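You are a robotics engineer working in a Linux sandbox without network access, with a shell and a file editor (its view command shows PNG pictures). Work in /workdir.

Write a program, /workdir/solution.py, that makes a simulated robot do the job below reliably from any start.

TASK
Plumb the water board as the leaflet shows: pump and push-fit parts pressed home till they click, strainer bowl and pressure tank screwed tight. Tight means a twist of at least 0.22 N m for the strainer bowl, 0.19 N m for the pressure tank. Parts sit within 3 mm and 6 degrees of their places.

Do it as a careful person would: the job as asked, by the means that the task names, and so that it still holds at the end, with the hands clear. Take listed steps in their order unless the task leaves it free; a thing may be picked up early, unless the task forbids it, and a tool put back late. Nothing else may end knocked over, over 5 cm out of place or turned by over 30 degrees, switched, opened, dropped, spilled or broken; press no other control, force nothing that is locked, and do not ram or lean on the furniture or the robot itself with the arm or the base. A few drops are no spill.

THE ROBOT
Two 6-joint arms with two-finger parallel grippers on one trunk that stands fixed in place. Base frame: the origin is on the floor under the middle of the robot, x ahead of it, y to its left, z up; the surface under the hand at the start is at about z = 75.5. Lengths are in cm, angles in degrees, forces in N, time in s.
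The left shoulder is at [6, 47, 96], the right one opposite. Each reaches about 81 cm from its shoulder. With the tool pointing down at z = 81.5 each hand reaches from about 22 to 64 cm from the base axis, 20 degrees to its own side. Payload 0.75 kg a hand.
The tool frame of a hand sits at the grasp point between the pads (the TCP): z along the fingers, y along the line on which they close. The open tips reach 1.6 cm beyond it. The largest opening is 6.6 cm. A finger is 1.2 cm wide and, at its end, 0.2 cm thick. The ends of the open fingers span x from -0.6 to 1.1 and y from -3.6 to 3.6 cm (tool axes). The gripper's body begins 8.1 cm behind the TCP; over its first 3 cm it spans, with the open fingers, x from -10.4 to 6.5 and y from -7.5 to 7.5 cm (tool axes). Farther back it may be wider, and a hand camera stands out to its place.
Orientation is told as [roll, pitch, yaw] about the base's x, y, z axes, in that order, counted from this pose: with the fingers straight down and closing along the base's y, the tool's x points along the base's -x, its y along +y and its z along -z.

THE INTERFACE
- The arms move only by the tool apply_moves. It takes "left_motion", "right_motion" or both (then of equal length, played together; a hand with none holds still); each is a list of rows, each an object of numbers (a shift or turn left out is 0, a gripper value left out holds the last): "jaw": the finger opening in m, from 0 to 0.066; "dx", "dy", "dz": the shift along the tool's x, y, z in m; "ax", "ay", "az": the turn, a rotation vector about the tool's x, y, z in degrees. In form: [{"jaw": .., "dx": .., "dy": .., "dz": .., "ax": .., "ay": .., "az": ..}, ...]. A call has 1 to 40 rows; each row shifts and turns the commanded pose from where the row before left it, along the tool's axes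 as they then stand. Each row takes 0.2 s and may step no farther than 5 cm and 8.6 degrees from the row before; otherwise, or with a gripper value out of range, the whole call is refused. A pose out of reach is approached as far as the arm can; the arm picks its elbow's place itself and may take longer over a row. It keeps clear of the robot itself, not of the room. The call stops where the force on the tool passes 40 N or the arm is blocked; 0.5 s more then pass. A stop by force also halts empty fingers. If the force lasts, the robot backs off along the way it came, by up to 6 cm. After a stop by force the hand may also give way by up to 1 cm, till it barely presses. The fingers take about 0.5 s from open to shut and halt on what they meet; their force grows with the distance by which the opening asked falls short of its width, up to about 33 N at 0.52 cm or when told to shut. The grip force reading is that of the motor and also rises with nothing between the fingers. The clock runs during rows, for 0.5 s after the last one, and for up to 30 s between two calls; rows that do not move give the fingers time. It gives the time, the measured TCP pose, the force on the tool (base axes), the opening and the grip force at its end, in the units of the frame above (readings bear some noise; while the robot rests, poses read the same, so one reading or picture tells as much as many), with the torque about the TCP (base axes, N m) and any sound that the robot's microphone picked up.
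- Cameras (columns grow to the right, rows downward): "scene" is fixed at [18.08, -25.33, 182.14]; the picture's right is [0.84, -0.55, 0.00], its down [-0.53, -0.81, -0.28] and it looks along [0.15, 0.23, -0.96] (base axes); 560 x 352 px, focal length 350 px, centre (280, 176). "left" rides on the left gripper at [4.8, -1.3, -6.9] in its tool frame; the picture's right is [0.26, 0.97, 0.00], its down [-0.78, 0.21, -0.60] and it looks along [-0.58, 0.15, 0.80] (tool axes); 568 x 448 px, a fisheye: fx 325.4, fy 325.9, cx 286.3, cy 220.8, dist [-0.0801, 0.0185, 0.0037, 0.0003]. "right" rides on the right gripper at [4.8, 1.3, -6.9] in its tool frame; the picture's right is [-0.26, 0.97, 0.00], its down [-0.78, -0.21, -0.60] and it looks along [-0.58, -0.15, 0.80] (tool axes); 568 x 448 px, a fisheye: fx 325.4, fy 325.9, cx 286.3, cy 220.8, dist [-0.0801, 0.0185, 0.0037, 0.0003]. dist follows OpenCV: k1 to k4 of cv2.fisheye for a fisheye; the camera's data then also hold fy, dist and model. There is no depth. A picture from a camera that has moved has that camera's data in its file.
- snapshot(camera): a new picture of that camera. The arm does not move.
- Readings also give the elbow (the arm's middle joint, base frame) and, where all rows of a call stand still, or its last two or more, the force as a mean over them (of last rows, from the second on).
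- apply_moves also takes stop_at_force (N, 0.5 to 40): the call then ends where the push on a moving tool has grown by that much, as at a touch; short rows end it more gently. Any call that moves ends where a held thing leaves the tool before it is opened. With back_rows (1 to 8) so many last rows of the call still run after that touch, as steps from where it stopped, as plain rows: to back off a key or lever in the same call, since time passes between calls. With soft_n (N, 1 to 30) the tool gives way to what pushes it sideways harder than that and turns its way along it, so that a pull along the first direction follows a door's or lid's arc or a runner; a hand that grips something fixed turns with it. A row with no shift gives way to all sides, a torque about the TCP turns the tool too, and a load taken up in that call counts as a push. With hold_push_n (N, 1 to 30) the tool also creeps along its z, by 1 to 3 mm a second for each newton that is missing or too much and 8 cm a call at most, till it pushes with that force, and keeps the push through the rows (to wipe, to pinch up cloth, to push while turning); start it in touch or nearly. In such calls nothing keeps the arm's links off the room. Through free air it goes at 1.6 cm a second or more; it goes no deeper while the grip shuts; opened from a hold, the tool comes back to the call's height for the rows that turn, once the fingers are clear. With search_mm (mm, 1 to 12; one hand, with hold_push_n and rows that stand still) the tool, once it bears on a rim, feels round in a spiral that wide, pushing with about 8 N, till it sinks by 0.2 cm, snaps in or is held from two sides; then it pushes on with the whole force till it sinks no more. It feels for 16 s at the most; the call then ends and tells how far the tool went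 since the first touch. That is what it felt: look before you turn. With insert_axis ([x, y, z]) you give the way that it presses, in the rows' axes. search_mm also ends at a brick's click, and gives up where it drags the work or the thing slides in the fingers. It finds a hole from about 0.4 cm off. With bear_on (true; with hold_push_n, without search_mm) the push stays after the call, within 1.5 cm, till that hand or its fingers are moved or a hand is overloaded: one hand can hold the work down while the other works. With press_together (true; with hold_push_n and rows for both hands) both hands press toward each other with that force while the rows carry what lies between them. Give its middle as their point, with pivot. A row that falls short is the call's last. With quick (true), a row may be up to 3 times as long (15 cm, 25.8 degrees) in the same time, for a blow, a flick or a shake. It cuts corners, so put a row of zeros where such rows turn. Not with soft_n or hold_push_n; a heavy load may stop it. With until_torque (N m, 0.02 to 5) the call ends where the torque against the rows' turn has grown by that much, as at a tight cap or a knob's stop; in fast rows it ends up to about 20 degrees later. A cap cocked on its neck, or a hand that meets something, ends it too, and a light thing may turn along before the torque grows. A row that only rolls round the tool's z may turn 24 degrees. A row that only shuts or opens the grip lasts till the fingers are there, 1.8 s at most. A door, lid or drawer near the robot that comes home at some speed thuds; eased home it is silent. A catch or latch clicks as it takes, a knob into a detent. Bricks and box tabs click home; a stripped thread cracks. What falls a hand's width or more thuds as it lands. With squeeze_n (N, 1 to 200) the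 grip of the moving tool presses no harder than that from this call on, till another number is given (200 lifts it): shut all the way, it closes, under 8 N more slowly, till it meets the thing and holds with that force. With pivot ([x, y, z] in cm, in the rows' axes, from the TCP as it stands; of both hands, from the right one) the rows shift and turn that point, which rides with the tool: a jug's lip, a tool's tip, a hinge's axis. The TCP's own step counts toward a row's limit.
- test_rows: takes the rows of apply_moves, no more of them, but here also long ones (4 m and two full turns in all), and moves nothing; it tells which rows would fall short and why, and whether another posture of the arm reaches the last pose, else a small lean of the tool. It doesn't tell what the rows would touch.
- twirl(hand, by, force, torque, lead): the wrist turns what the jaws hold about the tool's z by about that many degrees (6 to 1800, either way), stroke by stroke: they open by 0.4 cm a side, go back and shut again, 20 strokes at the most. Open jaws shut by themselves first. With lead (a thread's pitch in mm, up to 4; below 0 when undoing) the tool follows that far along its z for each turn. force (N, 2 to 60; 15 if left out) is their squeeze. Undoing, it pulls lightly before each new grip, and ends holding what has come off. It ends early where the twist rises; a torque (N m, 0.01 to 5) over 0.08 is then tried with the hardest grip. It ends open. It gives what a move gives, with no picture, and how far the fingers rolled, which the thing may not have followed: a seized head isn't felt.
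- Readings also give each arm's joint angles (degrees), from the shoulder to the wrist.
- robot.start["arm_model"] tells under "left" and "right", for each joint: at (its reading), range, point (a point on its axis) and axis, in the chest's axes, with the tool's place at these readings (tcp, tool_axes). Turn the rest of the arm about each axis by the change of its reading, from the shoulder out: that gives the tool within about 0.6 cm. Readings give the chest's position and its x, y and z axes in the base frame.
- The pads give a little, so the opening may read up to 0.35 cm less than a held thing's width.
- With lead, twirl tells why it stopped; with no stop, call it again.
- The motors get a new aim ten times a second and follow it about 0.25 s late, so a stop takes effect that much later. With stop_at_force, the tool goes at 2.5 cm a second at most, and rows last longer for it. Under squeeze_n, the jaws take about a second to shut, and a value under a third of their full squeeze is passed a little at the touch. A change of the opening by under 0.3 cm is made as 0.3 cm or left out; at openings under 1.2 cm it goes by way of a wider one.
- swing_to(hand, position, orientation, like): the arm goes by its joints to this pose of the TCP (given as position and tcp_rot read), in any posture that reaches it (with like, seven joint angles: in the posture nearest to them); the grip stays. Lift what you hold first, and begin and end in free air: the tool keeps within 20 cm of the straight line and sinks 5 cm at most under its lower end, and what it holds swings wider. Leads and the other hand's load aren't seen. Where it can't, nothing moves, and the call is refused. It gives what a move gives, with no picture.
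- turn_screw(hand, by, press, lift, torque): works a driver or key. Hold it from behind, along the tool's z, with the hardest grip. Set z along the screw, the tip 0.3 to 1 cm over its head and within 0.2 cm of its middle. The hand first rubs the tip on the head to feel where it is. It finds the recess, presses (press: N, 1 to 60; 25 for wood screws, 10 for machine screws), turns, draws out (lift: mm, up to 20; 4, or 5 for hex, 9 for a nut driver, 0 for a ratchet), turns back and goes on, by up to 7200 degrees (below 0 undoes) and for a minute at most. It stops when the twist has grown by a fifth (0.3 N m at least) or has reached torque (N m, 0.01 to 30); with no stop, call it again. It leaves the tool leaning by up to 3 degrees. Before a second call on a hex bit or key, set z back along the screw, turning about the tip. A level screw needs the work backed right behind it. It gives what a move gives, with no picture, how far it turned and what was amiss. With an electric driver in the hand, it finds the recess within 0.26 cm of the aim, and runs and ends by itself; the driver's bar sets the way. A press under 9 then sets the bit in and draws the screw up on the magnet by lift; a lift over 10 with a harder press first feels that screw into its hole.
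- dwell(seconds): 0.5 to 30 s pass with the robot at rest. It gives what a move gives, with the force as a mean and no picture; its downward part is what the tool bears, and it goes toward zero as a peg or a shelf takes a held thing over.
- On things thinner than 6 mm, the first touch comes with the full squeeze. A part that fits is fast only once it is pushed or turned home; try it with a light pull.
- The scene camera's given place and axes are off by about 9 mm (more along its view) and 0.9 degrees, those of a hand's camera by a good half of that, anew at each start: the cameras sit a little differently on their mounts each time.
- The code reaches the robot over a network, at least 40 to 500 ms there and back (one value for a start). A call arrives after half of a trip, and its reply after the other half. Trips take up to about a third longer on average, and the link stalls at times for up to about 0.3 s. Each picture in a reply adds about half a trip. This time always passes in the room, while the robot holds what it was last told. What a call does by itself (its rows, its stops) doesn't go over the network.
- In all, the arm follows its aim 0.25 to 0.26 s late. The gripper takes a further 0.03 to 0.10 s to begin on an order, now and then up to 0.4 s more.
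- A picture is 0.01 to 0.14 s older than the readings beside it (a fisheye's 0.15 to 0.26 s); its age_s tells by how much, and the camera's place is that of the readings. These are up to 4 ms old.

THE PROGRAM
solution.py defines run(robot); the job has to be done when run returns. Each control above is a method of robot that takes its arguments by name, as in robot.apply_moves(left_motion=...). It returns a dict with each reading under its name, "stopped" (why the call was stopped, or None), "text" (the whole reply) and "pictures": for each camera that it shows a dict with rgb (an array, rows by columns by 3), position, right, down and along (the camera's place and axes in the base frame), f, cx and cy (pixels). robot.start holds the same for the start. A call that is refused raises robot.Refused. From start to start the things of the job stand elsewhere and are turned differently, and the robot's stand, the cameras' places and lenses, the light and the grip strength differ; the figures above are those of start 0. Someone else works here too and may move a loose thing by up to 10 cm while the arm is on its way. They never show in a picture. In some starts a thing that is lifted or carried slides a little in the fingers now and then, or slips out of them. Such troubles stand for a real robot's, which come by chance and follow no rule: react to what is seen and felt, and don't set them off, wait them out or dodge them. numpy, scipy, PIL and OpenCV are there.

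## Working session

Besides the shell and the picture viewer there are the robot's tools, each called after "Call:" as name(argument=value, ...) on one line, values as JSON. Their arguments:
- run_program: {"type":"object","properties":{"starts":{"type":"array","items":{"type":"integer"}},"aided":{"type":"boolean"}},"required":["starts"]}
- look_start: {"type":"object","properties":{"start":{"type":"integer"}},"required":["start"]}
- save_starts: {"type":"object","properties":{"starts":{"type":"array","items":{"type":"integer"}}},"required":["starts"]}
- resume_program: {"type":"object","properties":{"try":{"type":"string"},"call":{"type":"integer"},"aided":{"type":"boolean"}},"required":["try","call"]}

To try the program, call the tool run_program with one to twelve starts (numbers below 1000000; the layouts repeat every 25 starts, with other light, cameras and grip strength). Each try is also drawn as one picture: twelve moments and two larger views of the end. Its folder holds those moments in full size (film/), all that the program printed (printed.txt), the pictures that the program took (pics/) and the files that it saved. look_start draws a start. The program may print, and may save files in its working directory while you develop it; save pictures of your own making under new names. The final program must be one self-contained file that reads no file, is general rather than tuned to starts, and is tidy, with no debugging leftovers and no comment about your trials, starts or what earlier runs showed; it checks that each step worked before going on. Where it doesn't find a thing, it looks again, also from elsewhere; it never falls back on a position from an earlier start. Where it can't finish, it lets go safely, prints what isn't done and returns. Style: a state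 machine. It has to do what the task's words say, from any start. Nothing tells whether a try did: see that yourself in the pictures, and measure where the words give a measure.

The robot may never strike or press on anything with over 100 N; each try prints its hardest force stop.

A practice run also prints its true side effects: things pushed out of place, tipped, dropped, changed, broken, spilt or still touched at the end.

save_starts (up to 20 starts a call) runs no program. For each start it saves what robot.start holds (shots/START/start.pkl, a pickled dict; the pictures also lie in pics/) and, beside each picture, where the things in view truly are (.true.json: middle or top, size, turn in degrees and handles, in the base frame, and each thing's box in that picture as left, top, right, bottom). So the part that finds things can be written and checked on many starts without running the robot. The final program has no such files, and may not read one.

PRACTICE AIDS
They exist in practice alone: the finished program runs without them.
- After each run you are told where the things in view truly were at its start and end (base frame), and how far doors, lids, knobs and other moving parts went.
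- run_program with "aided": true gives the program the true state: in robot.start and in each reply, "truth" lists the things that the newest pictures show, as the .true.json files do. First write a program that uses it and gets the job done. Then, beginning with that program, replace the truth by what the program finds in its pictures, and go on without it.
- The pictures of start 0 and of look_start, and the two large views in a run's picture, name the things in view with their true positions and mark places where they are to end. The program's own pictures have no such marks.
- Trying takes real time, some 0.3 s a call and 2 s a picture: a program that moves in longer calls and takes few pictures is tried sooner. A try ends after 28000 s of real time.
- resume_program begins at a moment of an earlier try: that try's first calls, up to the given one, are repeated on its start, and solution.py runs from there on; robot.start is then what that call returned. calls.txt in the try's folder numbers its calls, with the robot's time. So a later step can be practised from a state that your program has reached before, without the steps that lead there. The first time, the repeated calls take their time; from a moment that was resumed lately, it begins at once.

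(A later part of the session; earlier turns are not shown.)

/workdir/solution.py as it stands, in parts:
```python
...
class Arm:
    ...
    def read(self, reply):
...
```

Call:
run_program(starts=[500,501,502,503,504,505,506,507,508,509,521,523])

```text
start 500: the program ran to its end; ended at 1434 s after 900 calls; force stops 0; side effects: none; picture: runs/053_start500/film.png
truly, at the start (base frame, cm): sealing ring middle [38.0, 33.0, 77.2], turned -90.0 degrees; strainer screen middle [46.2, 22.2, 76.0], turned -139.0 degrees; water pump middle [32.1, -33.2, 77.2], turned -70.0 degrees; strainer bowl middle [31.0, 36.5, 78.6], turned -90.0 degrees; long link pipe middle [49.1, -37.1, 77.0], turned -83.0 degrees; short link pipe middle [57.7, -31.5, 77.0], turned -83.0 degrees; pressure tank middle [64.8, -24.3, 76.8], turned -35.0 degrees; pressure gauge middle [39.3, 47.3, 76.4], turned -74.0 degrees; blanking stop middle [53.1, 48.1, 74.9], turned 56.0 degrees; riser pipe middle [46.0, 27.3, 77.5], turned -90.0 degrees; riser pipe middle [46.0, 37.7, 77.5], turned -90.0 degrees; riser pipe middle [46.0, 32.5, 77.5], turned -90.0 degrees; blue-handled stop valve middle [53.3, 32.5, 79.0], turned -90.0 degrees; red-handled stop valve middle [53.3, 27.3, 79.0], turned -90.0 degrees; green-handled stop valve middle [53.3, 37.7, 79.0], turned -90.0 degrees; parts board middle [42.5, 32.5, 75.9], turned -90.0 degrees
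truly, at the end (base frame, cm): sealing ring middle [36.0, 16.0, 78.0], turned -133.0 degrees; strainer screen middle [36.0, 16.0, 80.2], turned -98.0 degrees; water pump middle [38.5, -3.3, 78.7], turned -90.0 degrees; strainer bowl middle [36.0, 16.0, 80.6], turned -160.0 degrees; long link pipe middle [34.0, 5.5, 80.5], turned 90.0 degrees; short link pipe middle [46.8, 1.0, 80.5], turned -90.0 degrees; pressure tank middle [50.5, -11.5, 85.3], turned -160.0 degrees; pressure gauge middle [50.5, -4.2, 80.3], turned 30.0 degrees; blanking stop middle [50.5, -17.8, 79.6], turned 56.0 degrees; riser pipe middle [50.5, 17.0, 81.0], turned -92.0 degrees; riser pipe middle [50.5, 11.8, 81.0], turned -120.0 degrees; riser pipe middle [50.5, 6.6, 81.0], turned -24.0 degrees; blue-handled stop valve middle [49.8, 17.0, 85.2], turned -89.0 degrees; red-handled stop valve middle [49.8, 11.8, 85.2], turned -89.0 degrees; green-handled stop valve middle [49.8, 6.6, 85.2], turned -92.0 degrees; parts board middle [42.5, 32.5, 75.9], turned -90.0 degrees
The water board is plumbed.

start 501: the program ran to its end; ended at 1286 s after 734 calls; force stops 0; side effects: none; picture: runs/053_start501/film.png
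truly, at the start (base frame, cm): sealing ring middle [45.2, 32.1, 77.2], turned -92.0 degrees; strainer screen middle [61.6, 47.6, 76.0], turned -117.0 degrees; water pump middle [40.6, -39.6, 77.2], turned -79.0 degrees; strainer bowl middle [38.3, 35.8, 78.6], turned -92.0 degrees; long link pipe middle [59.6, -35.8, 77.0], turned -78.0 degrees; short link pipe middle [60.8, -22.6, 76.6], turned 81.0 degrees; pressure tank middle [36.9, -25.3, 76.8], turned 93.0 degrees; pressure gauge middle [76.3, 28.2, 76.4], turned -20.0 degrees; blanking stop middle [71.5, 40.7, 74.9], turned 19.0 degrees; riser pipe middle [53.0, 26.2, 77.5], turned -92.0 degrees; riser pipe middle [53.4, 36.6, 77.5], turned -92.0 degrees; riser pipe middle [53.2, 31.4, 77.5], turned -92.0 degrees; blue-handled stop valve middle [60.5, 31.2, 79.0], turned -92.0 degrees; red-handled stop valve middle [60.4, 26.0, 79.0], turned -92.0 degrees; green-handled stop valve middle [60.7, 36.4, 79.0], turned -92.0 degrees; parts board middle [49.7, 31.5, 75.9], turned -92.0 degrees
truly, at the end (base frame, cm): sealing ring middle [46.1, 16.0, 78.0], turned -146.0 degrees; strainer screen middle [46.1, 16.0, 80.2], turned -156.0 degrees; water pump middle [48.5, -3.3, 78.7], turned -90.0 degrees; strainer bowl middle [46.0, 16.0, 80.6], turned -159.0 degrees; long link pipe middle [44.0, 5.5, 80.5], turned -90.0 degrees; short link pipe middle [56.7, 1.0, 80.5], turned 90.0 degrees; pressure tank middle [60.5, -11.5, 85.3], turned -100.0 degrees; pressure gauge middle [60.5, -4.2, 80.3], turned -8.0 degrees; blanking stop middle [60.5, -17.8, 79.6], turned 25.0 degrees; riser pipe middle [60.5, 17.0, 81.0], turned -94.0 degrees; riser pipe middle [60.5, 11.8, 81.0], turned -47.0 degrees; riser pipe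 middle [60.5, 6.6, 81.0], turned -43.0 degrees; blue-handled stop valve middle [59.8, 17.0, 85.2], turned -89.0 degrees; red-handled stop valve middle [59.8, 11.8, 85.2], turned -89.0 degrees; green-handled stop valve middle [59.8, 6.6, 85.2], turned -90.0 degrees; parts board middle [49.5, 31.5, 75.9], turned -92.0 degrees
The water board is plumbed.

start 502: the program ran to its end; ended at 1331 s after 766 calls; force stops 0; side effects: none; picture: runs/053_start502/film.png
truly, at the start (base frame, cm): sealing ring middle [49.8, 26.8, 77.2], turned -88.0 degrees; strainer screen middle [35.5, 21.0, 76.0], turned -95.0 degrees; water pump middle [40.6, -38.9, 77.2], turned 177.0 degrees; strainer bowl middle [42.7, 30.1, 78.6], turned -88.0 degrees; long link pipe middle [56.9, -35.2, 77.0], turned -88.0 degrees; short link pipe middle [70.7, -12.4, 75.0], turned 162.0 degrees; pressure tank middle [67.0, -38.9, 81.9], turned -88.0 degrees; pressure gauge middle [51.1, 40.4, 76.4], turned -55.0 degrees; blanking stop middle [35.8, 7.3, 74.9], turned -165.0 degrees; riser pipe middle [58.0, 21.4, 77.5], turned -88.0 degrees; riser pipe middle [57.6, 31.8, 77.5], turned -88.0 degrees; riser pipe middle [57.8, 26.6, 77.5], turned -88.0 degrees; blue-handled stop valve middle [65.1, 26.8, 79.0], turned -88.0 degrees; red-handled stop valve middle [65.3, 21.6, 79.0], turned -88.0 degrees; green-handled stop valve middle [65.0, 32.0, 79.0], turned -88.0 degrees; parts board middle [54.3, 26.5, 75.9], turned -88.0 degrees
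truly, at the end (base frame, cm): sealing ring middle [46.0, 11.0, 78.0], turned -171.0 degrees; strainer screen middle [46.0, 11.0, 80.2], turned -140.0 degrees; water pump middle [48.5, -8.3, 78.7], turned -90.0 degrees; strainer bowl middle [46.0, 11.0, 80.6], turned -161.0 degrees; long link pipe middle [44.0, 0.5, 80.5], turned -90.0 degrees; short link pipe middle [56.8, -4.0, 80.5], turned -90.0 degrees; pressure tank middle [60.5, -16.5, 85.3], turned -26.0 degrees; pressure gauge middle [60.5, -9.2, 80.3], turned -174.0 degrees; blanking stop middle [60.5, -22.8, 79.6], turned 136.0 degrees; riser pipe middle [60.5, 12.0, 81.0], turned -49.0 degrees; riser pipe middle [60.5, 6.8, 81.0], turned -46.0 degrees; riser pipe middle [60.5, 1.6, 81.0], turned -49.0 degrees; blue-handled stop valve middle [59.8, 12.0, 85.2], turned -89.0 degrees; red-handled stop valve middle [59.8, 6.8, 85.2], turned -90.0 degrees; green-handled stop valve middle [59.8, 1.6, 85.2], turned -89.0 degrees; parts board middle [54.4, 26.4, 75.9], turned -88.0 degrees
The water board is plumbed.

start 503: the program ran to its end; ended at 1398 s after 764 calls; force stops 0; side effects: none; picture: runs/053_start503/film.png
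truly, at the start (base frame, cm): sealing ring middle [43.0, 18.0, 77.2], turned -90.0 degrees; strainer screen middle [66.3, 6.9, 76.0], turned 105.0 degrees; water pump middle [35.4, -49.7, 77.2], turned -98.0 degrees; strainer bowl middle [36.0, 21.5, 78.6], turned -90.0 degrees; long link pipe middle [32.2, -33.4, 75.0], turned -97.0 degrees; short link pipe middle [57.7, -43.0, 77.0], turned -90.0 degrees; pressure tank middle [62.5, -36.8, 77.3], turned -49.0 degrees; pressure gauge middle [31.1, -4.1, 76.4], turned -75.0 degrees; blanking stop middle [50.0, 28.6, 74.9], turned 7.0 degrees; riser pipe middle [51.0, 22.7, 77.5], turned -90.0 degrees; riser pipe middle [51.0, 17.5, 77.5], turned -90.0 degrees; blue-handled stop valve middle [58.3, 17.5, 79.0], turned -90.0 degrees; red-handled stop valve middle [58.3, 12.3, 79.0], turned -90.0 degrees; green-handled stop valve middle [58.3, 22.7, 79.0], turned -90.0 degrees; parts board middle [47.5, 17.5, 75.9], turned -90.0 degrees
truly, at the end (base frame, cm): sealing ring middle [41.1, 1.0, 78.0], turned 149.0 degrees; strainer screen middle [40.9, 1.0, 80.2], turned 148.0 degrees; water pump middle [43.5, -18.3, 78.7], turned -90.0 degrees; strainer bowl middle [41.0, 1.0, 80.6], turned -159.0 degrees; long link pipe middle [39.0, -9.5, 80.5], turned -90.0 degrees; short link pipe middle [51.8, -14.0, 80.5], turned -90.0 degrees; pressure tank middle [55.5, -26.5, 85.3], turned -162.0 degrees; pressure gauge middle [55.5, -19.2, 80.3], turned 164.0 degrees; blanking stop middle [55.5, -32.8, 79.6], turned 50.0 degrees; riser pipe middle [55.5, 2.0, 81.0], turned -138.0 degrees; riser pipe middle [55.5, -3.2, 81.0], turned 179.0 degrees; riser pipe middle [55.5, -8.4, 81.0], turned -166.0 degrees; blue-handled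 stop valve middle [54.8, 2.0, 85.2], turned -89.0 degrees; red-handled stop valve middle [54.8, -3.2, 85.2], turned -92.0 degrees; green-handled stop valve middle [54.8, -8.4, 85.2], turned -91.0 degrees; parts board middle [54.5, -47.5, 75.1], turned -90.0 degrees
The water board is plumbed.

start 504: the program ran to its end; ended at 1574 s after 736 calls; force stops 1, the hardest at 40 N; side effects: none; picture: runs/053_start504/film.png
truly, at the start (base frame, cm): sealing ring middle [42.4, 32.2, 77.2], turned -89.0 degrees; strainer screen middle [64.5, 4.2, 76.0], turned -15.0 degrees; water pump middle [37.1, -30.5, 77.2], turned -87.0 degrees; strainer bowl middle [35.3, 35.6, 78.6], turned -89.0 degrees; long link pipe middle [66.3, -15.8, 75.0], turned -113.0 degrees; short link pipe middle [70.7, -28.7, 75.0], turned 1.0 degrees; pressure tank middle [58.5, -36.5, 81.9], turned -90.0 degrees; pressure gauge middle [46.0, 46.4, 76.4], turned 160.0 degrees; blanking stop middle [64.0, 17.5, 74.9], turned 59.0 degrees; riser pipe middle [50.5, 26.7, 77.5], turned -89.0 degrees; riser pipe middle [50.3, 37.1, 77.5], turned -89.0 degrees; riser pipe middle [50.4, 31.9, 77.5], turned -89.0 degrees; blue-handled stop valve middle [57.7, 32.0, 79.0], turned -89.0 degrees; red-handled stop valve middle [57.8, 26.8, 79.0], turned -89.0 degrees; green-handled stop valve middle [57.7, 37.2, 79.0], turned -89.0 degrees; trim glue can middle [38.2, -92.0, 105.9], turned -79.0 degrees
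truly, at the end (base frame, cm): sealing ring middle [40.9, 16.0, 78.0], turned -148.0 degrees; strainer screen middle [41.0, 15.9, 80.2], turned 55.0 degrees; water pump middle [43.5, -3.3, 78.7], turned -90.0 degrees; strainer bowl middle [41.0, 16.0, 80.6], turned -174.0 degrees; long link pipe middle [39.0, 5.5, 80.5], turned -90.0 degrees; short link pipe middle [51.7, 1.0, 80.5], turned 90.0 degrees; pressure tank middle [55.5, -11.5, 85.3], turned -75.0 degrees; pressure gauge middle [55.5, -4.2, 80.3], turned -139.0 degrees; blanking stop middle [55.5, -17.8, 79.6], turned 2.0 degrees; riser pipe middle [55.5, 17.0, 81.0], turned -96.0 degrees; riser pipe middle [55.5, 11.8, 81.0], turned -37.0 degrees; riser pipe middle [55.5, 6.6, 81.0], turned -33.0 degrees; blue-handled stop valve middle [54.8, 17.0, 85.2], turned -89.0 degrees; red-handled stop valve middle [54.8, 11.8, 85.2], turned -87.0 degrees; green-handled stop valve middle [54.8, 6.6, 85.2], turned -89.0 degrees; parts board middle [46.8, 31.8, 75.9], turned -89.0 degrees
Setback at the gauge: the fingers missed the gauge
The water board is plumbed.

start 505: the program ran to its end; ended at 1662 s after 841 calls; force stops 2, the hardest at 40 N; side effects: none; picture: runs/053_start505/film.png
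truly, at the start (base frame, cm): sealing ring middle [43.4, 18.9, 77.2], turned -93.0 degrees; strainer screen middle [64.5, 12.2, 76.0], turned -63.0 degrees; water pump middle [35.1, -50.3, 77.2], turned -85.0 degrees; strainer bowl middle [36.6, 22.8, 78.6], turned -93.0 degrees; long link pipe middle [32.1, -27.3, 75.0], turned 83.0 degrees; short link pipe middle [67.4, -47.5, 76.6], turned 174.0 degrees; pressure tank middle [70.2, -31.8, 76.8], turned -5.0 degrees; pressure gauge middle [67.8, 34.7, 76.4], turned -159.0 degrees; blanking stop middle [33.8, 4.2, 74.9], turned 124.0 degrees; riser pipe middle [51.1, 12.8, 77.5], turned -93.0 degrees; riser pipe middle [51.7, 23.2, 77.5], turned -93.0 degrees; riser pipe middle [51.4, 18.0, 77.5], turned -93.0 degrees; blue-handled stop valve middle [58.7, 17.6, 79.0], turned -93.0 degrees; red-handled stop valve middle [58.4, 12.4, 79.0], turned -93.0 degrees; green-handled stop valve middle [59.0, 22.8, 79.0], turned -93.0 degrees; parts board middle [47.9, 18.2, 75.9], turned -93.0 degrees
truly, at the end (base frame, cm): sealing ring middle [41.0, 1.0, 78.0], turned -114.0 degrees; strainer screen middle [41.0, 0.9, 80.2], turned -68.0 degrees; water pump middle [43.5, -18.3, 78.7], turned -90.0 degrees; strainer bowl middle [41.0, 1.0, 80.6], turned -157.0 degrees; long link pipe middle [39.0, -9.5, 80.5], turned 90.0 degrees; short link pipe middle [51.8, -14.0, 80.5], turned -90.0 degrees; pressure tank middle [55.5, -26.5, 85.3], turned 101.0 degrees; pressure gauge middle [55.5, -19.2, 80.3], turned 68.0 degrees; blanking stop middle [55.5, -32.8, 79.6], turned -98.0 degrees; riser pipe middle [55.5, 2.0, 81.0], turned -143.0 degrees; riser pipe middle [55.5, -3.2, 81.0], turned -172.0 degrees; riser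 pipe middle [55.5, -8.4, 81.0], turned -161.0 degrees; blue-handled stop valve middle [54.8, 2.0, 85.2], turned -88.0 degrees; red-handled stop valve middle [54.8, -3.2, 85.2], turned -93.0 degrees; green-handled stop valve middle [54.8, -8.4, 85.2], turned -93.0 degrees; parts board middle [54.1, -45.9, 75.1], turned -93.0 degrees
Setback at the screen: the screen is not in its place
Setback at the stop: the fingers met something at the stop
The water board is plumbed.

start 506: the program ran to its end; ended at 1308 s after 798 calls; force stops 0; side effects: none; picture: runs/053_start506/film.png
truly, at the start (base frame, cm): sealing ring middle [43.5, 43.8, 77.2], turned -93.0 degrees; strainer screen middle [27.5, 59.1, 76.0], turned -27.0 degrees; water pump middle [33.4, -21.1, 77.2], turned 96.0 degrees; strainer bowl middle [36.7, 47.6, 78.6], turned -93.0 degrees; long link pipe middle [49.5, -23.7, 77.0], turned -99.0 degrees; short link pipe middle [57.3, -13.3, 76.6], turned -114.0 degrees; pressure tank middle [58.8, -29.3, 81.9], turned -99.0 degrees; pressure gauge middle [59.5, 25.1, 76.4], turned 101.0 degrees; blanking stop middle [28.9, 23.4, 74.9], turned -123.0 degrees; riser pipe middle [51.2, 37.7, 77.5], turned -93.0 degrees; riser pipe middle [51.7, 48.1, 77.5], turned -93.0 degrees; riser pipe middle [51.5, 42.9, 77.5], turned -93.0 degrees; blue-handled stop valve middle [58.8, 42.6, 79.0], turned -93.0 degrees; red-handled stop valve middle [58.6, 37.4, 79.0], turned -93.0 degrees; green-handled stop valve middle [59.1, 47.8, 79.0], turned -93.0 degrees; parts board middle [48.0, 43.1, 75.9], turned -93.0 degrees
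truly, at the end (base frame, cm): sealing ring middle [36.0, 26.0, 78.0], turned -108.0 degrees; strainer screen middle [35.9, 26.0, 80.2], turned -91.0 degrees; water pump middle [38.5, 6.7, 78.7], turned -90.0 degrees; strainer bowl middle [36.0, 26.0, 80.6], turned -172.0 degrees; long link pipe middle [34.0, 15.5, 80.5], turned -90.0 degrees; short link pipe middle [46.8, 11.0, 80.5], turned -90.0 degrees; pressure tank middle [50.5, -1.5, 85.3], turned 18.0 degrees; pressure gauge middle [50.5, 5.8, 80.3], turned 66.0 degrees; blanking stop middle [50.5, -7.8, 79.6], turned -49.0 degrees; riser pipe middle [50.5, 27.0, 81.0], turned -108.0 degrees; riser pipe middle [50.5, 21.8, 81.0], turned -130.0 degrees; riser pipe middle [50.5, 16.6, 81.0], turned -126.0 degrees; blue-handled stop valve middle [49.8, 27.0, 85.2], turned -89.0 degrees; red-handled stop valve middle [49.8, 21.8, 85.2], turned -89.0 degrees; green-handled stop valve middle [49.8, 16.6, 85.2], turned -89.0 degrees; parts board middle [47.8, 43.1, 75.9], turned -93.0 degrees
Setback at the pump: the pump is not in its place
Setback at the tank: the tank is not in its place
The water board is plumbed.

start 507: the program ran to its end; ended at 1251 s after 766 calls; force stops 0; side effects: none; picture: runs/053_start507/film.png
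truly, at the start (base frame, cm): sealing ring middle [48.5, 46.2, 77.2], turned -93.0 degrees; strainer screen middle [56.4, 32.8, 76.0], turned 60.0 degrees; water pump middle [40.3, -27.4, 77.2], turned -88.0 degrees; strainer bowl middle [41.7, 50.0, 78.6], turned -93.0 degrees; long link pipe middle [55.3, -23.4, 77.0], turned -92.0 degrees; short link pipe middle [69.1, -13.0, 76.6], turned -100.0 degrees; pressure tank middle [74.9, -20.8, 76.8], turned 147.0 degrees; pressure gauge middle [76.1, 34.3, 76.4], turned -94.0 degrees; blanking stop middle [33.3, 46.3, 74.9], turned -67.0 degrees; riser pipe middle [56.2, 40.1, 77.5], turned -93.0 degrees; riser pipe middle [56.7, 50.5, 77.5], turned -93.0 degrees; riser pipe middle [56.5, 45.3, 77.5], turned -93.0 degrees; blue-handled stop valve middle [63.8, 44.9, 79.0], turned -93.0 degrees; red-handled stop valve middle [63.5, 39.7, 79.0], turned -93.0 degrees; green-handled stop valve middle [64.1, 50.1, 79.0], turned -93.0 degrees; parts board middle [53.0, 45.4, 75.9], turned -93.0 degrees
truly, at the end (base frame, cm): sealing ring middle [46.0, 26.1, 78.0], turned -114.0 degrees; strainer screen middle [46.0, 26.1, 80.2], turned 121.0 degrees; water pump middle [48.5, 6.7, 78.7], turned -90.0 degrees; strainer bowl middle [46.0, 26.0, 80.6], turned -177.0 degrees; long link pipe middle [44.0, 15.5, 80.5], turned -89.0 degrees; short link pipe middle [56.7, 11.0, 80.5], turned 90.0 degrees; pressure tank middle [60.5, -1.5, 85.3], turned 140.0 degrees; pressure gauge middle [60.5, 5.8, 80.3], turned -166.0 degrees; blanking stop middle [60.5, -7.8, 79.6], turned -65.0 degrees; riser pipe middle [60.5, 27.0, 81.0], turned -104.0 degrees; riser pipe middle [60.5, 21.8, 81.0], turned -126.0 degrees; riser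 pipe middle [60.5, 16.6, 81.0], turned 159.0 degrees; blue-handled stop valve middle [59.8, 27.0, 85.2], turned -89.0 degrees; red-handled stop valve middle [59.8, 21.8, 85.2], turned -89.0 degrees; green-handled stop valve middle [59.8, 16.6, 85.2], turned -90.0 degrees; parts board middle [53.0, 45.4, 75.9], turned -93.0 degrees
The water board is plumbed.

start 508: the program ran to its end; ended at 1559 s after 801 calls; force stops 1, the hardest at 40 N; side effects: none; picture: runs/053_start508/film.png
truly, at the start (base frame, cm): sealing ring middle [39.6, 32.6, 77.2], turned -90.0 degrees; strainer screen middle [65.4, 12.4, 76.0], turned -143.0 degrees; water pump middle [35.0, -34.7, 77.2], turned 85.0 degrees; strainer bowl middle [32.6, 36.1, 78.6], turned -90.0 degrees; long link pipe middle [48.4, -31.6, 77.0], turned -84.0 degrees; short link pipe middle [57.1, -26.2, 77.0], turned -84.0 degrees; pressure tank middle [71.6, -28.8, 76.8], turned 38.0 degrees; pressure gauge middle [66.7, 25.7, 76.4], turned 122.0 degrees; blanking stop middle [50.9, 47.2, 74.9], turned 67.0 degrees; riser pipe middle [47.6, 26.9, 77.5], turned -90.0 degrees; riser pipe middle [47.6, 37.3, 77.5], turned -90.0 degrees; riser pipe middle [47.6, 32.1, 77.5], turned -90.0 degrees; blue-handled stop valve middle [54.9, 32.1, 79.0], turned -90.0 degrees; red-handled stop valve middle [54.9, 26.9, 79.0], turned -90.0 degrees; green-handled stop valve middle [54.9, 37.3, 79.0], turned -90.0 degrees; parts board middle [44.1, 32.1, 75.9], turned -90.0 degrees
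truly, at the end (base frame, cm): sealing ring middle [41.0, 16.1, 78.0], turned -147.0 degrees; strainer screen middle [40.9, 16.0, 80.2], turned -85.0 degrees; water pump middle [43.5, -3.3, 78.7], turned -90.0 degrees; strainer bowl middle [41.0, 16.0, 80.6], turned -159.0 degrees; long link pipe middle [39.0, 5.5, 80.5], turned 90.0 degrees; short link pipe middle [51.7, 1.0, 80.5], turned -90.0 degrees; pressure tank middle [55.5, -11.5, 85.3], turned 107.0 degrees; pressure gauge middle [55.5, -4.2, 80.3], turned 111.0 degrees; blanking stop middle [55.5, -17.8, 79.6], turned 30.0 degrees; riser pipe middle [55.5, 17.0, 81.0], turned -99.0 degrees; riser pipe middle [55.5, 11.8, 81.0], turned 154.0 degrees; riser pipe middle [55.5, 6.6, 81.0], turned 152.0 degrees; blue-handled stop valve middle [54.8, 17.0, 85.2], turned -90.0 degrees; red-handled stop valve middle [54.8, 11.8, 85.2], turned -88.0 degrees; green-handled stop valve middle [54.8, 6.6, 85.2], turned -89.0 degrees; parts board middle [44.1, 32.1, 75.9], turned -90.0 degrees
The water board is plumbed.

start 509: the program ran to its end; ended at 1337 s after 725 calls; force stops 0; side effects: none; picture: runs/053_start509/film.png
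truly, at the start (base frame, cm): sealing ring middle [43.0, 33.0, 77.2], turned -90.0 degrees; strainer screen middle [30.8, 14.9, 76.0], turned 67.0 degrees; water pump middle [34.3, -36.2, 77.2], turned -79.0 degrees; strainer bowl middle [36.0, 36.5, 78.6], turned -90.0 degrees; long link pipe middle [65.8, -18.8, 75.0], turned -117.0 degrees; short link pipe middle [53.4, -22.3, 76.6], turned -103.0 degrees; pressure tank middle [74.7, -30.7, 76.8], turned -146.0 degrees; pressure gauge middle [44.7, 21.4, 76.4], turned -17.0 degrees; blanking stop middle [45.6, 44.4, 74.9], turned -124.0 degrees; riser pipe middle [51.0, 27.3, 77.5], turned -90.0 degrees; riser pipe middle [51.0, 37.7, 77.5], turned -90.0 degrees; riser pipe middle [51.0, 32.5, 77.5], turned -90.0 degrees; blue-handled stop valve middle [58.3, 32.5, 79.0], turned -90.0 degrees; red-handled stop valve middle [58.3, 27.3, 79.0], turned -90.0 degrees; green-handled stop valve middle [58.3, 37.7, 79.0], turned -90.0 degrees; parts board middle [47.5, 32.5, 75.9], turned -90.0 degrees
truly, at the end (base frame, cm): sealing ring middle [41.1, 16.1, 78.0], turned -121.0 degrees; strainer screen middle [41.0, 16.0, 80.2], turned 75.0 degrees; water pump middle [43.5, -3.3, 78.7], turned -90.0 degrees; strainer bowl middle [41.0, 16.0, 80.6], turned 126.0 degrees; long link pipe middle [39.0, 5.5, 80.5], turned -90.0 degrees; short link pipe middle [51.7, 1.0, 80.5], turned -90.0 degrees; pressure tank middle [55.5, -11.5, 85.3], turned 24.0 degrees; pressure gauge middle [55.5, -4.2, 80.3], turned 8.0 degrees; blanking stop middle [55.5, -17.8, 79.6], turned -144.0 degrees; riser pipe middle [55.5, 17.0, 81.0], turned -105.0 degrees; riser pipe middle [55.5, 11.8, 81.0], turned -112.0 degrees; riser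 pipe middle [55.5, 6.6, 81.0], turned -49.0 degrees; blue-handled stop valve middle [54.8, 17.0, 85.2], turned -90.0 degrees; red-handled stop valve middle [54.8, 11.8, 85.2], turned -89.0 degrees; green-handled stop valve middle [54.8, 6.6, 85.2], turned -88.0 degrees; parts board middle [47.6, 32.5, 75.9], turned -90.0 degrees
The water board is plumbed.

start 521: the program ran to its end; ended at 1796 s after 904 calls; force stops 0; side effects: none; picture: runs/053_start521/film.png
truly, at the start (base frame, cm): sealing ring middle [41.4, 17.8, 77.2], turned -85.0 degrees; strainer screen middle [70.8, -19.1, 76.0], turned 80.0 degrees; water pump middle [36.5, -48.3, 77.2], turned -90.0 degrees; strainer bowl middle [34.2, 20.7, 78.6], turned -85.0 degrees; long link pipe middle [51.0, -51.8, 77.0], turned -80.0 degrees; short link pipe middle [59.3, -45.8, 77.0], turned -80.0 degrees; pressure tank middle [71.1, -36.4, 76.8], turned 151.0 degrees; pressure gauge middle [68.1, 6.9, 76.4], turned -28.0 degrees; riser pipe middle [49.9, 12.8, 77.5], turned -85.0 degrees; riser pipe middle [49.0, 23.2, 77.5], turned -85.0 degrees; riser pipe middle [49.4, 18.0, 77.5], turned -85.0 degrees; blue-handled stop valve middle [56.8, 18.6, 79.0], turned -85.0 degrees; red-handled stop valve middle [57.2, 13.4, 79.0], turned -85.0 degrees; green-handled stop valve middle [56.3, 23.8, 79.0], turned -85.0 degrees; parts board middle [45.9, 17.7, 75.9], turned -85.0 degrees
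truly, at the end (base frame, cm): sealing ring middle [41.0, 1.0, 78.0], turned -112.0 degrees; strainer screen middle [41.0, 1.0, 80.2], turned 138.0 degrees; water pump middle [43.5, -18.3, 78.7], turned -90.0 degrees; strainer bowl middle [41.0, 1.0, 80.6], turned -164.0 degrees; long link pipe middle [39.0, -9.5, 80.5], turned 90.0 degrees; short link pipe middle [51.7, -14.0, 80.5], turned -90.0 degrees; pressure tank middle [55.5, -26.5, 85.3], turned 87.0 degrees; pressure gauge middle [55.5, -19.2, 80.3], turned 162.0 degrees; blanking stop middle [55.5, -32.8, 79.6], turned 55.0 degrees; riser pipe middle [55.5, 2.0, 81.0], turned -143.0 degrees; riser pipe middle [55.5, -3.2, 81.0], turned -169.0 degrees; riser pipe middle [55.5, -8.4, 81.0], turned -68.0 degrees; blue-handled stop valve middle [54.8, 2.0, 85.2], turned -90.0 degrees; red-handled stop valve middle [54.8, -3.2, 85.2], turned -92.0 degrees; green-handled stop valve middle [54.8, -8.4, 85.2], turned -87.0 degrees; parts board middle [56.8, -50.8, 75.1], turned -81.0 degrees
Setback at the screen: the screen does not go in
The water board is plumbed.

start 523: the program ran to its end; ended at 1229 s after 753 calls; force stops 0; side effects: none; picture: runs/053_start523/film.png
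truly, at the start (base frame, cm): sealing ring middle [48.0, 33.0, 77.2], turned -90.0 degrees; strainer screen middle [48.7, 44.8, 76.0], turned -31.0 degrees; water pump middle [37.8, -33.0, 77.2], turned 90.0 degrees; strainer bowl middle [41.0, 36.5, 78.6], turned -90.0 degrees; long link pipe middle [52.5, -34.4, 77.0], turned -87.0 degrees; short link pipe middle [69.2, -18.5, 75.0], turned 147.0 degrees; pressure tank middle [62.7, -37.8, 81.9], turned -87.0 degrees; pressure gauge middle [41.4, 50.2, 76.4], turned 175.0 degrees; blanking stop middle [57.4, 22.1, 74.9], turned -141.0 degrees; riser pipe middle [56.0, 27.3, 77.5], turned -90.0 degrees; riser pipe middle [56.0, 37.7, 77.5], turned -90.0 degrees; riser pipe middle [56.0, 32.5, 77.5], turned -90.0 degrees; blue-handled stop valve middle [63.3, 32.5, 79.0], turned -90.0 degrees; red-handled stop valve middle [63.3, 27.3, 79.0], turned -90.0 degrees; green-handled stop valve middle [63.3, 37.7, 79.0], turned -90.0 degrees; parts board middle [52.5, 32.5, 75.9], turned -90.0 degrees
truly, at the end (base frame, cm): sealing ring middle [45.9, 16.0, 78.0], turned -146.0 degrees; strainer screen middle [46.0, 16.0, 80.2], turned 24.0 degrees; water pump middle [48.5, -3.3, 78.7], turned -90.0 degrees; strainer bowl middle [46.0, 16.0, 80.6], turned -155.0 degrees; long link pipe middle [44.0, 5.5, 80.5], turned -90.0 degrees; short link pipe middle [56.7, 1.0, 80.5], turned 90.0 degrees; pressure tank middle [60.5, -11.5, 85.3], turned -73.0 degrees; pressure gauge middle [60.5, -4.2, 80.3], turned -32.0 degrees; blanking stop middle [60.5, -17.8, 79.6], turned 129.0 degrees; riser pipe middle [60.5, 17.0, 81.0], turned -93.0 degrees; riser pipe middle [60.5, 11.8, 81.0], turned -166.0 degrees; riser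 pipe middle [60.5, 6.6, 81.0], turned -34.0 degrees; blue-handled stop valve middle [59.8, 17.0, 85.2], turned -90.0 degrees; red-handled stop valve middle [59.8, 11.8, 85.2], turned -89.0 degrees; green-handled stop valve middle [59.8, 6.6, 85.2], turned -90.0 degrees; parts board middle [52.4, 32.7, 75.9], turned -89.0 degrees
The water board is plumbed.
```

View /workdir/runs/053_start521/film.png

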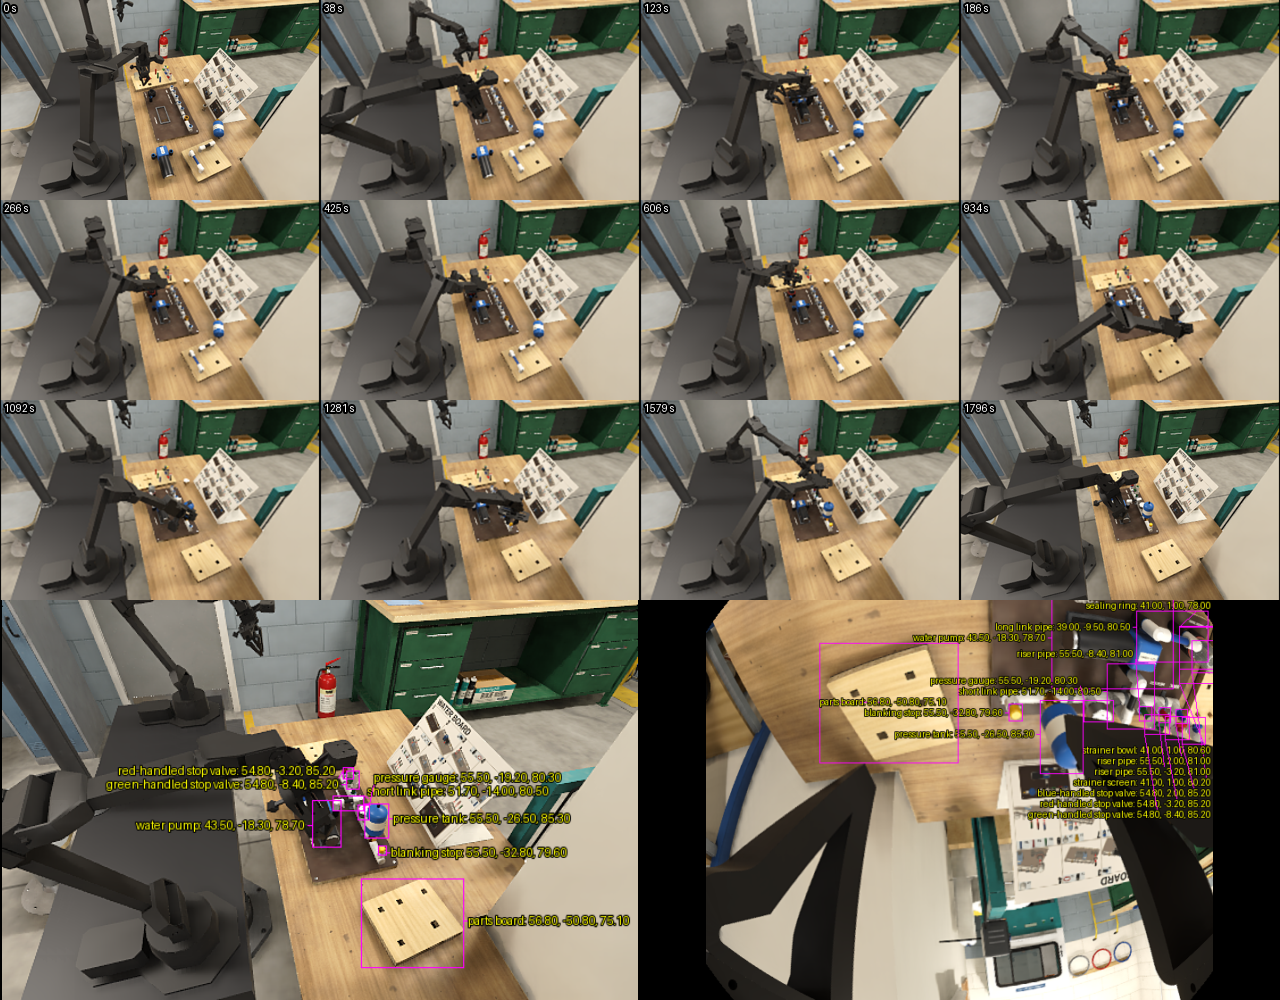

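```bash
cd /workdir; python3 tmp/w.py 051 321 118 345 "settle |anchor|sink|creep|drawn|== (dip|enter)" 2>/dev/null | cut -c1-150 | head -90
```

```text
118 spot .62 n=37 ste=-.0,.1,-.0,.2,.1,-.3 pic=31 err=[.60 .01 -.27] tilt .2/0
120 spot .63 n=47 ste=.1,-.1,-.0,-.4,-.1,.3 pic=32 err=[.20 -.11 .03] tilt .1/0
126 gripped miss=[.30 .16 -.06 -.08 -.01 -.03] width=2.37 wanted=2.30 lean=40.00 tilt=39.89 q=23.9,63.3,48.1,-2.4,28.7,4.8
126 == lift screen
127 == inspect screen
128 spot .63 n=49 ste=-1.6,5.8,-.0,-.1,-.0,.1 pic=33 err=[.32 -.04 .04] tilt 6.3/0
128 way fix 4.44 lean=45.93 w=2.37
128 == align screen
133 spot .50 n=54 ste=-1.2,-.3,-.0,.0,-.2,.0 pic=36 err=[.12 -.04 .04] tilt 2.0/6
133 spot .50 n=54 ste=-1.3,-.4,-.0,.0,-.2,.0 pic=37 err=[.12 -.04 .04] tilt 2.1/6
133 spot .50 n=54 ste=-1.3,-.3,-.0,.0,-.2,.0 pic=38 err=[.12 -.04 .04] tilt 2.1/6
137 spot .56 n=63 ste=7.6,.3,.1,-.0,.3,-.0 pic=41 err=[.09 -.05 .06] tilt 7.1/7
137 spot .48 n=52 ste=.3,.3,.0,-.0,.2,-.0 pic=42 err=[.06 .14 .07] tilt .5/7
137 spot .49 n=54 ste=.4,.2,.0,-.0,.2,-.0 pic=43 err=[.06 .14 .07] tilt .6/7
141 over 1 h=1.24 [.05 .03] t-.2,.2 F-13,-10,2 Tz-.12 w=2.35
145 touch h=.90 [.07 .08] t-.2,.4 F-10,-8,7 Tz-.24 w=2.37
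146 dipped h=.47 [.06 -.09] t-.2,-.1 F0,1,6 Tz-.09 w=2.30
147 dipped h=.43 [.07 -.10] t-.1,.1 F4,4,11 Tz0.15 w=2.30
147 == settle_in screen
148 in h=.22 [.13 .14] t0.1,-.3 F-9,-8,5 Tz0.22 w=2.30
150 spot .58 n=64 ste=-9.3,-.0,-.1,.0,-.2,.6 pic=46 err=[.15 -.05 .01] tilt 9.6/8
150 spot .59 n=65 ste=-9.5,.1,-.1,.0,-.2,.6 pic=47 err=[.15 -.05 .01] tilt 9.7/8
150 spot .60 n=68 ste=-9.8,.2,-.1,.0,-.2,.6 pic=48 err=[.15 -.05 .01] tilt 10.0/8
150 seen in h=.84 [.02 -.40] t-9.5,-.5 F-9,-8,5 Tz0.22 w=2.30
156 spot .43 n=52 ste=-2.6,-.3,-.0,-.0,-.1,.1 pic=52 err=[.09 -.05 .14] tilt 2.9/2
156 spot .42 n=50 ste=-2.7,-.2,-.0,-.0,-.1,.1 pic=53 err=[.09 -.05 .15] tilt 3.0/2
156 spot .44 n=52 ste=-2.5,-.1,-.0,-.0,-.1,.1 pic=54 err=[.10 -.05 .15] tilt 2.8/2
160 over 2 h=1.20 [.10 .15] t-.1,.1 F-2,0,4 Tz-.27 w=2.30
164 touch h=.69 [.09 .05] t-.6,.7 F-10,-6,5 Tz-.26 w=2.30
165 dipped h=.38 [.09 .10] t-.2,-.0 F8,7,5 Tz0.27 w=2.30
165 == settle_in screen
172 in h=.10 [.17 .28] t0.4,.1 F-6,-6,11 Tz0.26 w=2.30
174 spot .58 n=42 ste=-5.2,-.7,.0,-.0,-.3,.2 pic=57 err=[.14 -.25 .16] tilt 5.6/0
174 spot .58 n=41 ste=-5.2,-.8,.0,-.0,-.3,.2 pic=58 err=[.13 -.25 .16] tilt 5.6/0
174 spot .43 n=36 ste=13.0,-1.3,-.0,.0,.2,-.0 pic=59 err=[.15 -.29 -.12] tilt 12.8/0
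174 seen in h=.27 [.01 -.36] t-5.6,-.5 F-6,-6,11 Tz0.26 w=2.30
181 spot .47 n=65 ste=.4,-1.2,-.0,.0,.2,-.0 pic=63 err=[.09 -.10 .09] tilt 1.4/4
181 spot .57 n=71 ste=3.1,-.5,.0,.0,.3,-.1 pic=64 err=[.10 -.06 .06] tilt 3.2/4
181 spot .51 n=64 ste=3.2,-.3,.0,.0,.3,-.1 pic=65 err=[.10 -.06 .07] tilt 3.4/4
187 over 3 h=1.17 [-.01 .08] t0.1,.1 F-0,0,3 Tz-.04 w=2.30
191 touch h=.96 [-.00 .17] t0.4,.7 F-5,-4,9 Tz-.02 w=2.30
192 dipped h=.91 [-.01 .18] t0.4,.7 F-2,-2,9 Tz0.20 w=2.30
193 dipped h=.78 [-.03 .21] t0.1,.4 F-6,-2,11 Tz-.19 w=2.30
194 dipped h=.57 [.01 .10] t-.3,.4 F3,2,10 Tz0.16 w=2.30
201 spot .55 n=57 ste=-5.6,-1.2,-.0,.0,-.1,.4 pic=69 err=[.13 -.04 .07] tilt 5.9/5
201 spot .56 n=58 ste=-6.0,-1.4,-.0,.0,-.1,.4 pic=70 err=[.13 -.04 .06] tilt 6.3/5
201 spot .50 n=51 ste=-3.9,-1.1,-.0,.0,-.2,.4 pic=71 err=[.12 -.17 .09] tilt 4.3/5
206 over 4 h=1.27 [.04 .15] t-.1,.1 F3,2,2 Tz-.05 w=2.30
210 touch h=.95 [-.12 .18] t0.0,.9 F-3,-3,8 Tz-.08 w=2.30
211 dipped h=.78 [-.13 .13] t0.1,.7 F8,6,6 Tz0.28 w=2.30
212 dipped h=.53 [-.12 .01] t-.1,.2 F3,4,9 Tz0.31 w=2.30
213 dipped h=.09 [-.15 -.06] t-.4,.3 F-11,-7,12 Tz-.27 w=2.30
213 == settle_in screen
213 in h=.09 [-.15 -.06] t-.4,.3 F-11,-7,12 Tz-.27 w=2.30
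215 spot .59 n=26 ste=.2,.3,.0,-.0,-.3,.7 pic=74 err=[.19 -.36 -.18] tilt .6/1
215 spot .62 n=31 ste=3.6,.5,-.0,-.0,-.1,.9 pic=75 err=[.18 -.27 .01] tilt 3.9/1
215 spot .56 n=28 ste=-3.5,-.2,.0,-.0,-.1,1.0 pic=76 err=[.16 -.08 .12] tilt 3.2/1
215 seen in h=.72 [-.27 -.55] t0.4,.4 F-11,-7,12 Tz-.27 w=2.30
222 spot .48 n=57 ste=.4,.0,-.0,-.0,.3,.1 pic=80 err=[.10 -.07 -.03] tilt .2/1
222 spot .37 n=45 ste=.2,-1.9,.0,.0,.0,.2 pic=81 err=[.12 -.41 .03] tilt 1.8/1
222 spot .36 n=42 ste=-1.5,-2.5,.0,.1,-.3,.3 pic=82 err=[.12 -.64 .07] tilt 3.0/1
223 over 5 h=1.48 [.16 .02] t0.1,-.0 F-6,-5,4 Tz0.14 w=2.30
229 touch h=.88 [.03 .03] t0.3,1.1 F-7,-6,12 Tz-.10 w=2.30
230 dipped h=.89 [.02 .03] t0.4,.9 F3,2,10 Tz0.00 w=2.30
231 dipped h=.89 [.02 .02] t0.4,.8 F11,7,10 Tz0.36 w=2.30
232 dipped h=.89 [.03 .03] t0.4,.9 F9,8,10 Tz0.32 w=2.28
238 spot .44 n=41 ste=-3.2,-.2,.0,.0,-.1,.2 pic=86 err=[.11 -.15 .16] tilt 3.8/3
238 spot .46 n=43 ste=-5.0,-.6,.0,.0,-.2,.2 pic=87 err=[.11 -.18 .17] tilt 5.7/3
238 spot .46 n=43 ste=-5.0,-.5,.0,.0,-.2,.2 pic=88 err=[.12 -.17 .17] tilt 5.7/3
244 over 6 h=1.22 [.16 .17] t0.1,.0 F-9,-6,5 Tz-.02 w=2.30
248 touch h=1.06 [.13 .18] t0.5,.4 F-10,-8,12 Tz-.27 w=2.28
249 dipped h=1.06 [.15 .18] t0.5,.4 F-3,-4,11 Tz-.05 w=2.28
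250 dipped h=1.06 [.15 .19] t0.5,.4 F0,-2,13 Tz0.19 w=2.28
251 dipped h=1.06 [.14 .20] t0.5,.5 F1,-3,12 Tz0.22 w=2.28
257 spot .34 n=40 ste=-4.6,1.2,-.0,-.0,-.2,.1 pic=92 err=[.19 -.19 .28] tilt 3.5/3
257 spot .31 n=42 ste=27.7,1.8,.2,-.1,.6,-.1 pic=93 err=[.16 -.50 -.15] tilt 28.9/3
257 spot .28 n=34 ste=16.2,.5,.1,-.0,1.0,-.2 pic=94 err=[.15 .27 -.10] tilt 17.4/3
263 over 7 h=1.26 [-.12 .04] t0.1,-.0 F-10,-9,6 Tz0.11 w=2.30
266 touch h=1.11 [-.11 .09] t0.1,.6 F-7,-6,10 Tz-.05 w=2.30
267 dipped h=1.08 [-.08 .10] t0.2,.4 F6,3,8 Tz0.34 w=2.30
268 dipped h=1.07 [-.08 .09] t0.2,.4 F-1,0,14 Tz-.08 w=2.30
269 dipped h=1.07 [-.08 .08] t0.2,.5 F-2,-0,14 Tz-.10 w=2.30
275 spot .41 n=37 ste=-5.3,.4,-.0,-.0,-.2,.1 pic=98 err=[.09 -.31 .19] tilt 5.9/1
275 spot .42 n=37 ste=-5.5,.8,-.0,-.0,-.4,.1 pic=99 err=[.09 -.45 .20] tilt 6.1/1
275 spot .39 n=35 ste=-7.6,.1,-.0,-.0,-.3,.2 pic=100 err=[.07 -.27 .22] tilt 8.2/1
281 over 8 h=1.26 [.20 -.01] t0.1,.1 F-5,-3,5 Tz0.10 w=2.30
285 touch h=1.06 [.20 .03] t0.6,.6 F-11,-9,13 Tz-.25 w=2.30
286 dipped h=1.04 [.22 .05] t0.7,-.0 F7,2,7 Tz0.23 w=2.28
287 dipped h=1.04 [.21 .04] t0.4,-.1 F-2,-2,14 Tz0.31 w=2.30
288 dipped h=1.04 [.21 .06] t0.4,.1 F-4,-3,14 Tz0.07 w=2.30
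```

```bash
cd /workdir && cmp solution.py tmp/solution_053.py && echo same && wc -l solution.py && python3 -c "import ast;ast.parse(open('solution.py').read());print('parses')" && grep -n -i -E "open\(|pickle|truth|imwrite|\.save\(|start [0-9]|trial|earlier run|debug|TODO|np\.load|sys\.path" solution.py | head -20; sed -n 1,60p solution.py
```

```text
same
2760 solution.py
parses
"""Plumbs the water board as its leaflet shows.

Lengths are in cm, angles in degrees, forces in N. A pose is a 4 x 4 matrix in the base frame.

The hand cameras place everything: solid models of the board and its parts are fitted to the edges
in their pictures. The same fits correct the arms' kinematics. A planner picks grips that both
reach and clear the surroundings, and a state machine works through the leaflet's steps.
"""
import collections
import contextlib
import copy
import functools
import itertools
import typing

import cv2
import numpy as np
from scipy.sparse.csgraph import dijkstra
from scipy.spatial import ConvexHull
from scipy.spatial.distance import cdist
from scipy.spatial.transform import Rotation

cv2.setNumThreads(1)


# ---------------------------------------------------------------- poses

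X, Y, Z = np.eye(3)


def unit(v):
    v = np.asarray(v, float)
    return v / (np.linalg.norm(v, axis=-1, keepdims=True) + 1e-12)


def norm(v):
    return np.linalg.norm(v, axis=-1)


def dot(a, b):
    return np.einsum('...i,...i->...', a, b)


def angle(a, b):
    return np.degrees(np.arccos(np.clip(dot(unit(a), unit(b)), -1, 1)))


def wrap(degrees):
    return (degrees + 180) % 360 - 180


def heading(v):
    return np.degrees(np.arctan2(v[..., 1], v[..., 0]))


def pose(rotation=None, position=(0, 0, 0)):
    result = np.eye(4)
    if rotation is not None:
        result[:3, :3] = rotation
    result[:3, 3] = position
```

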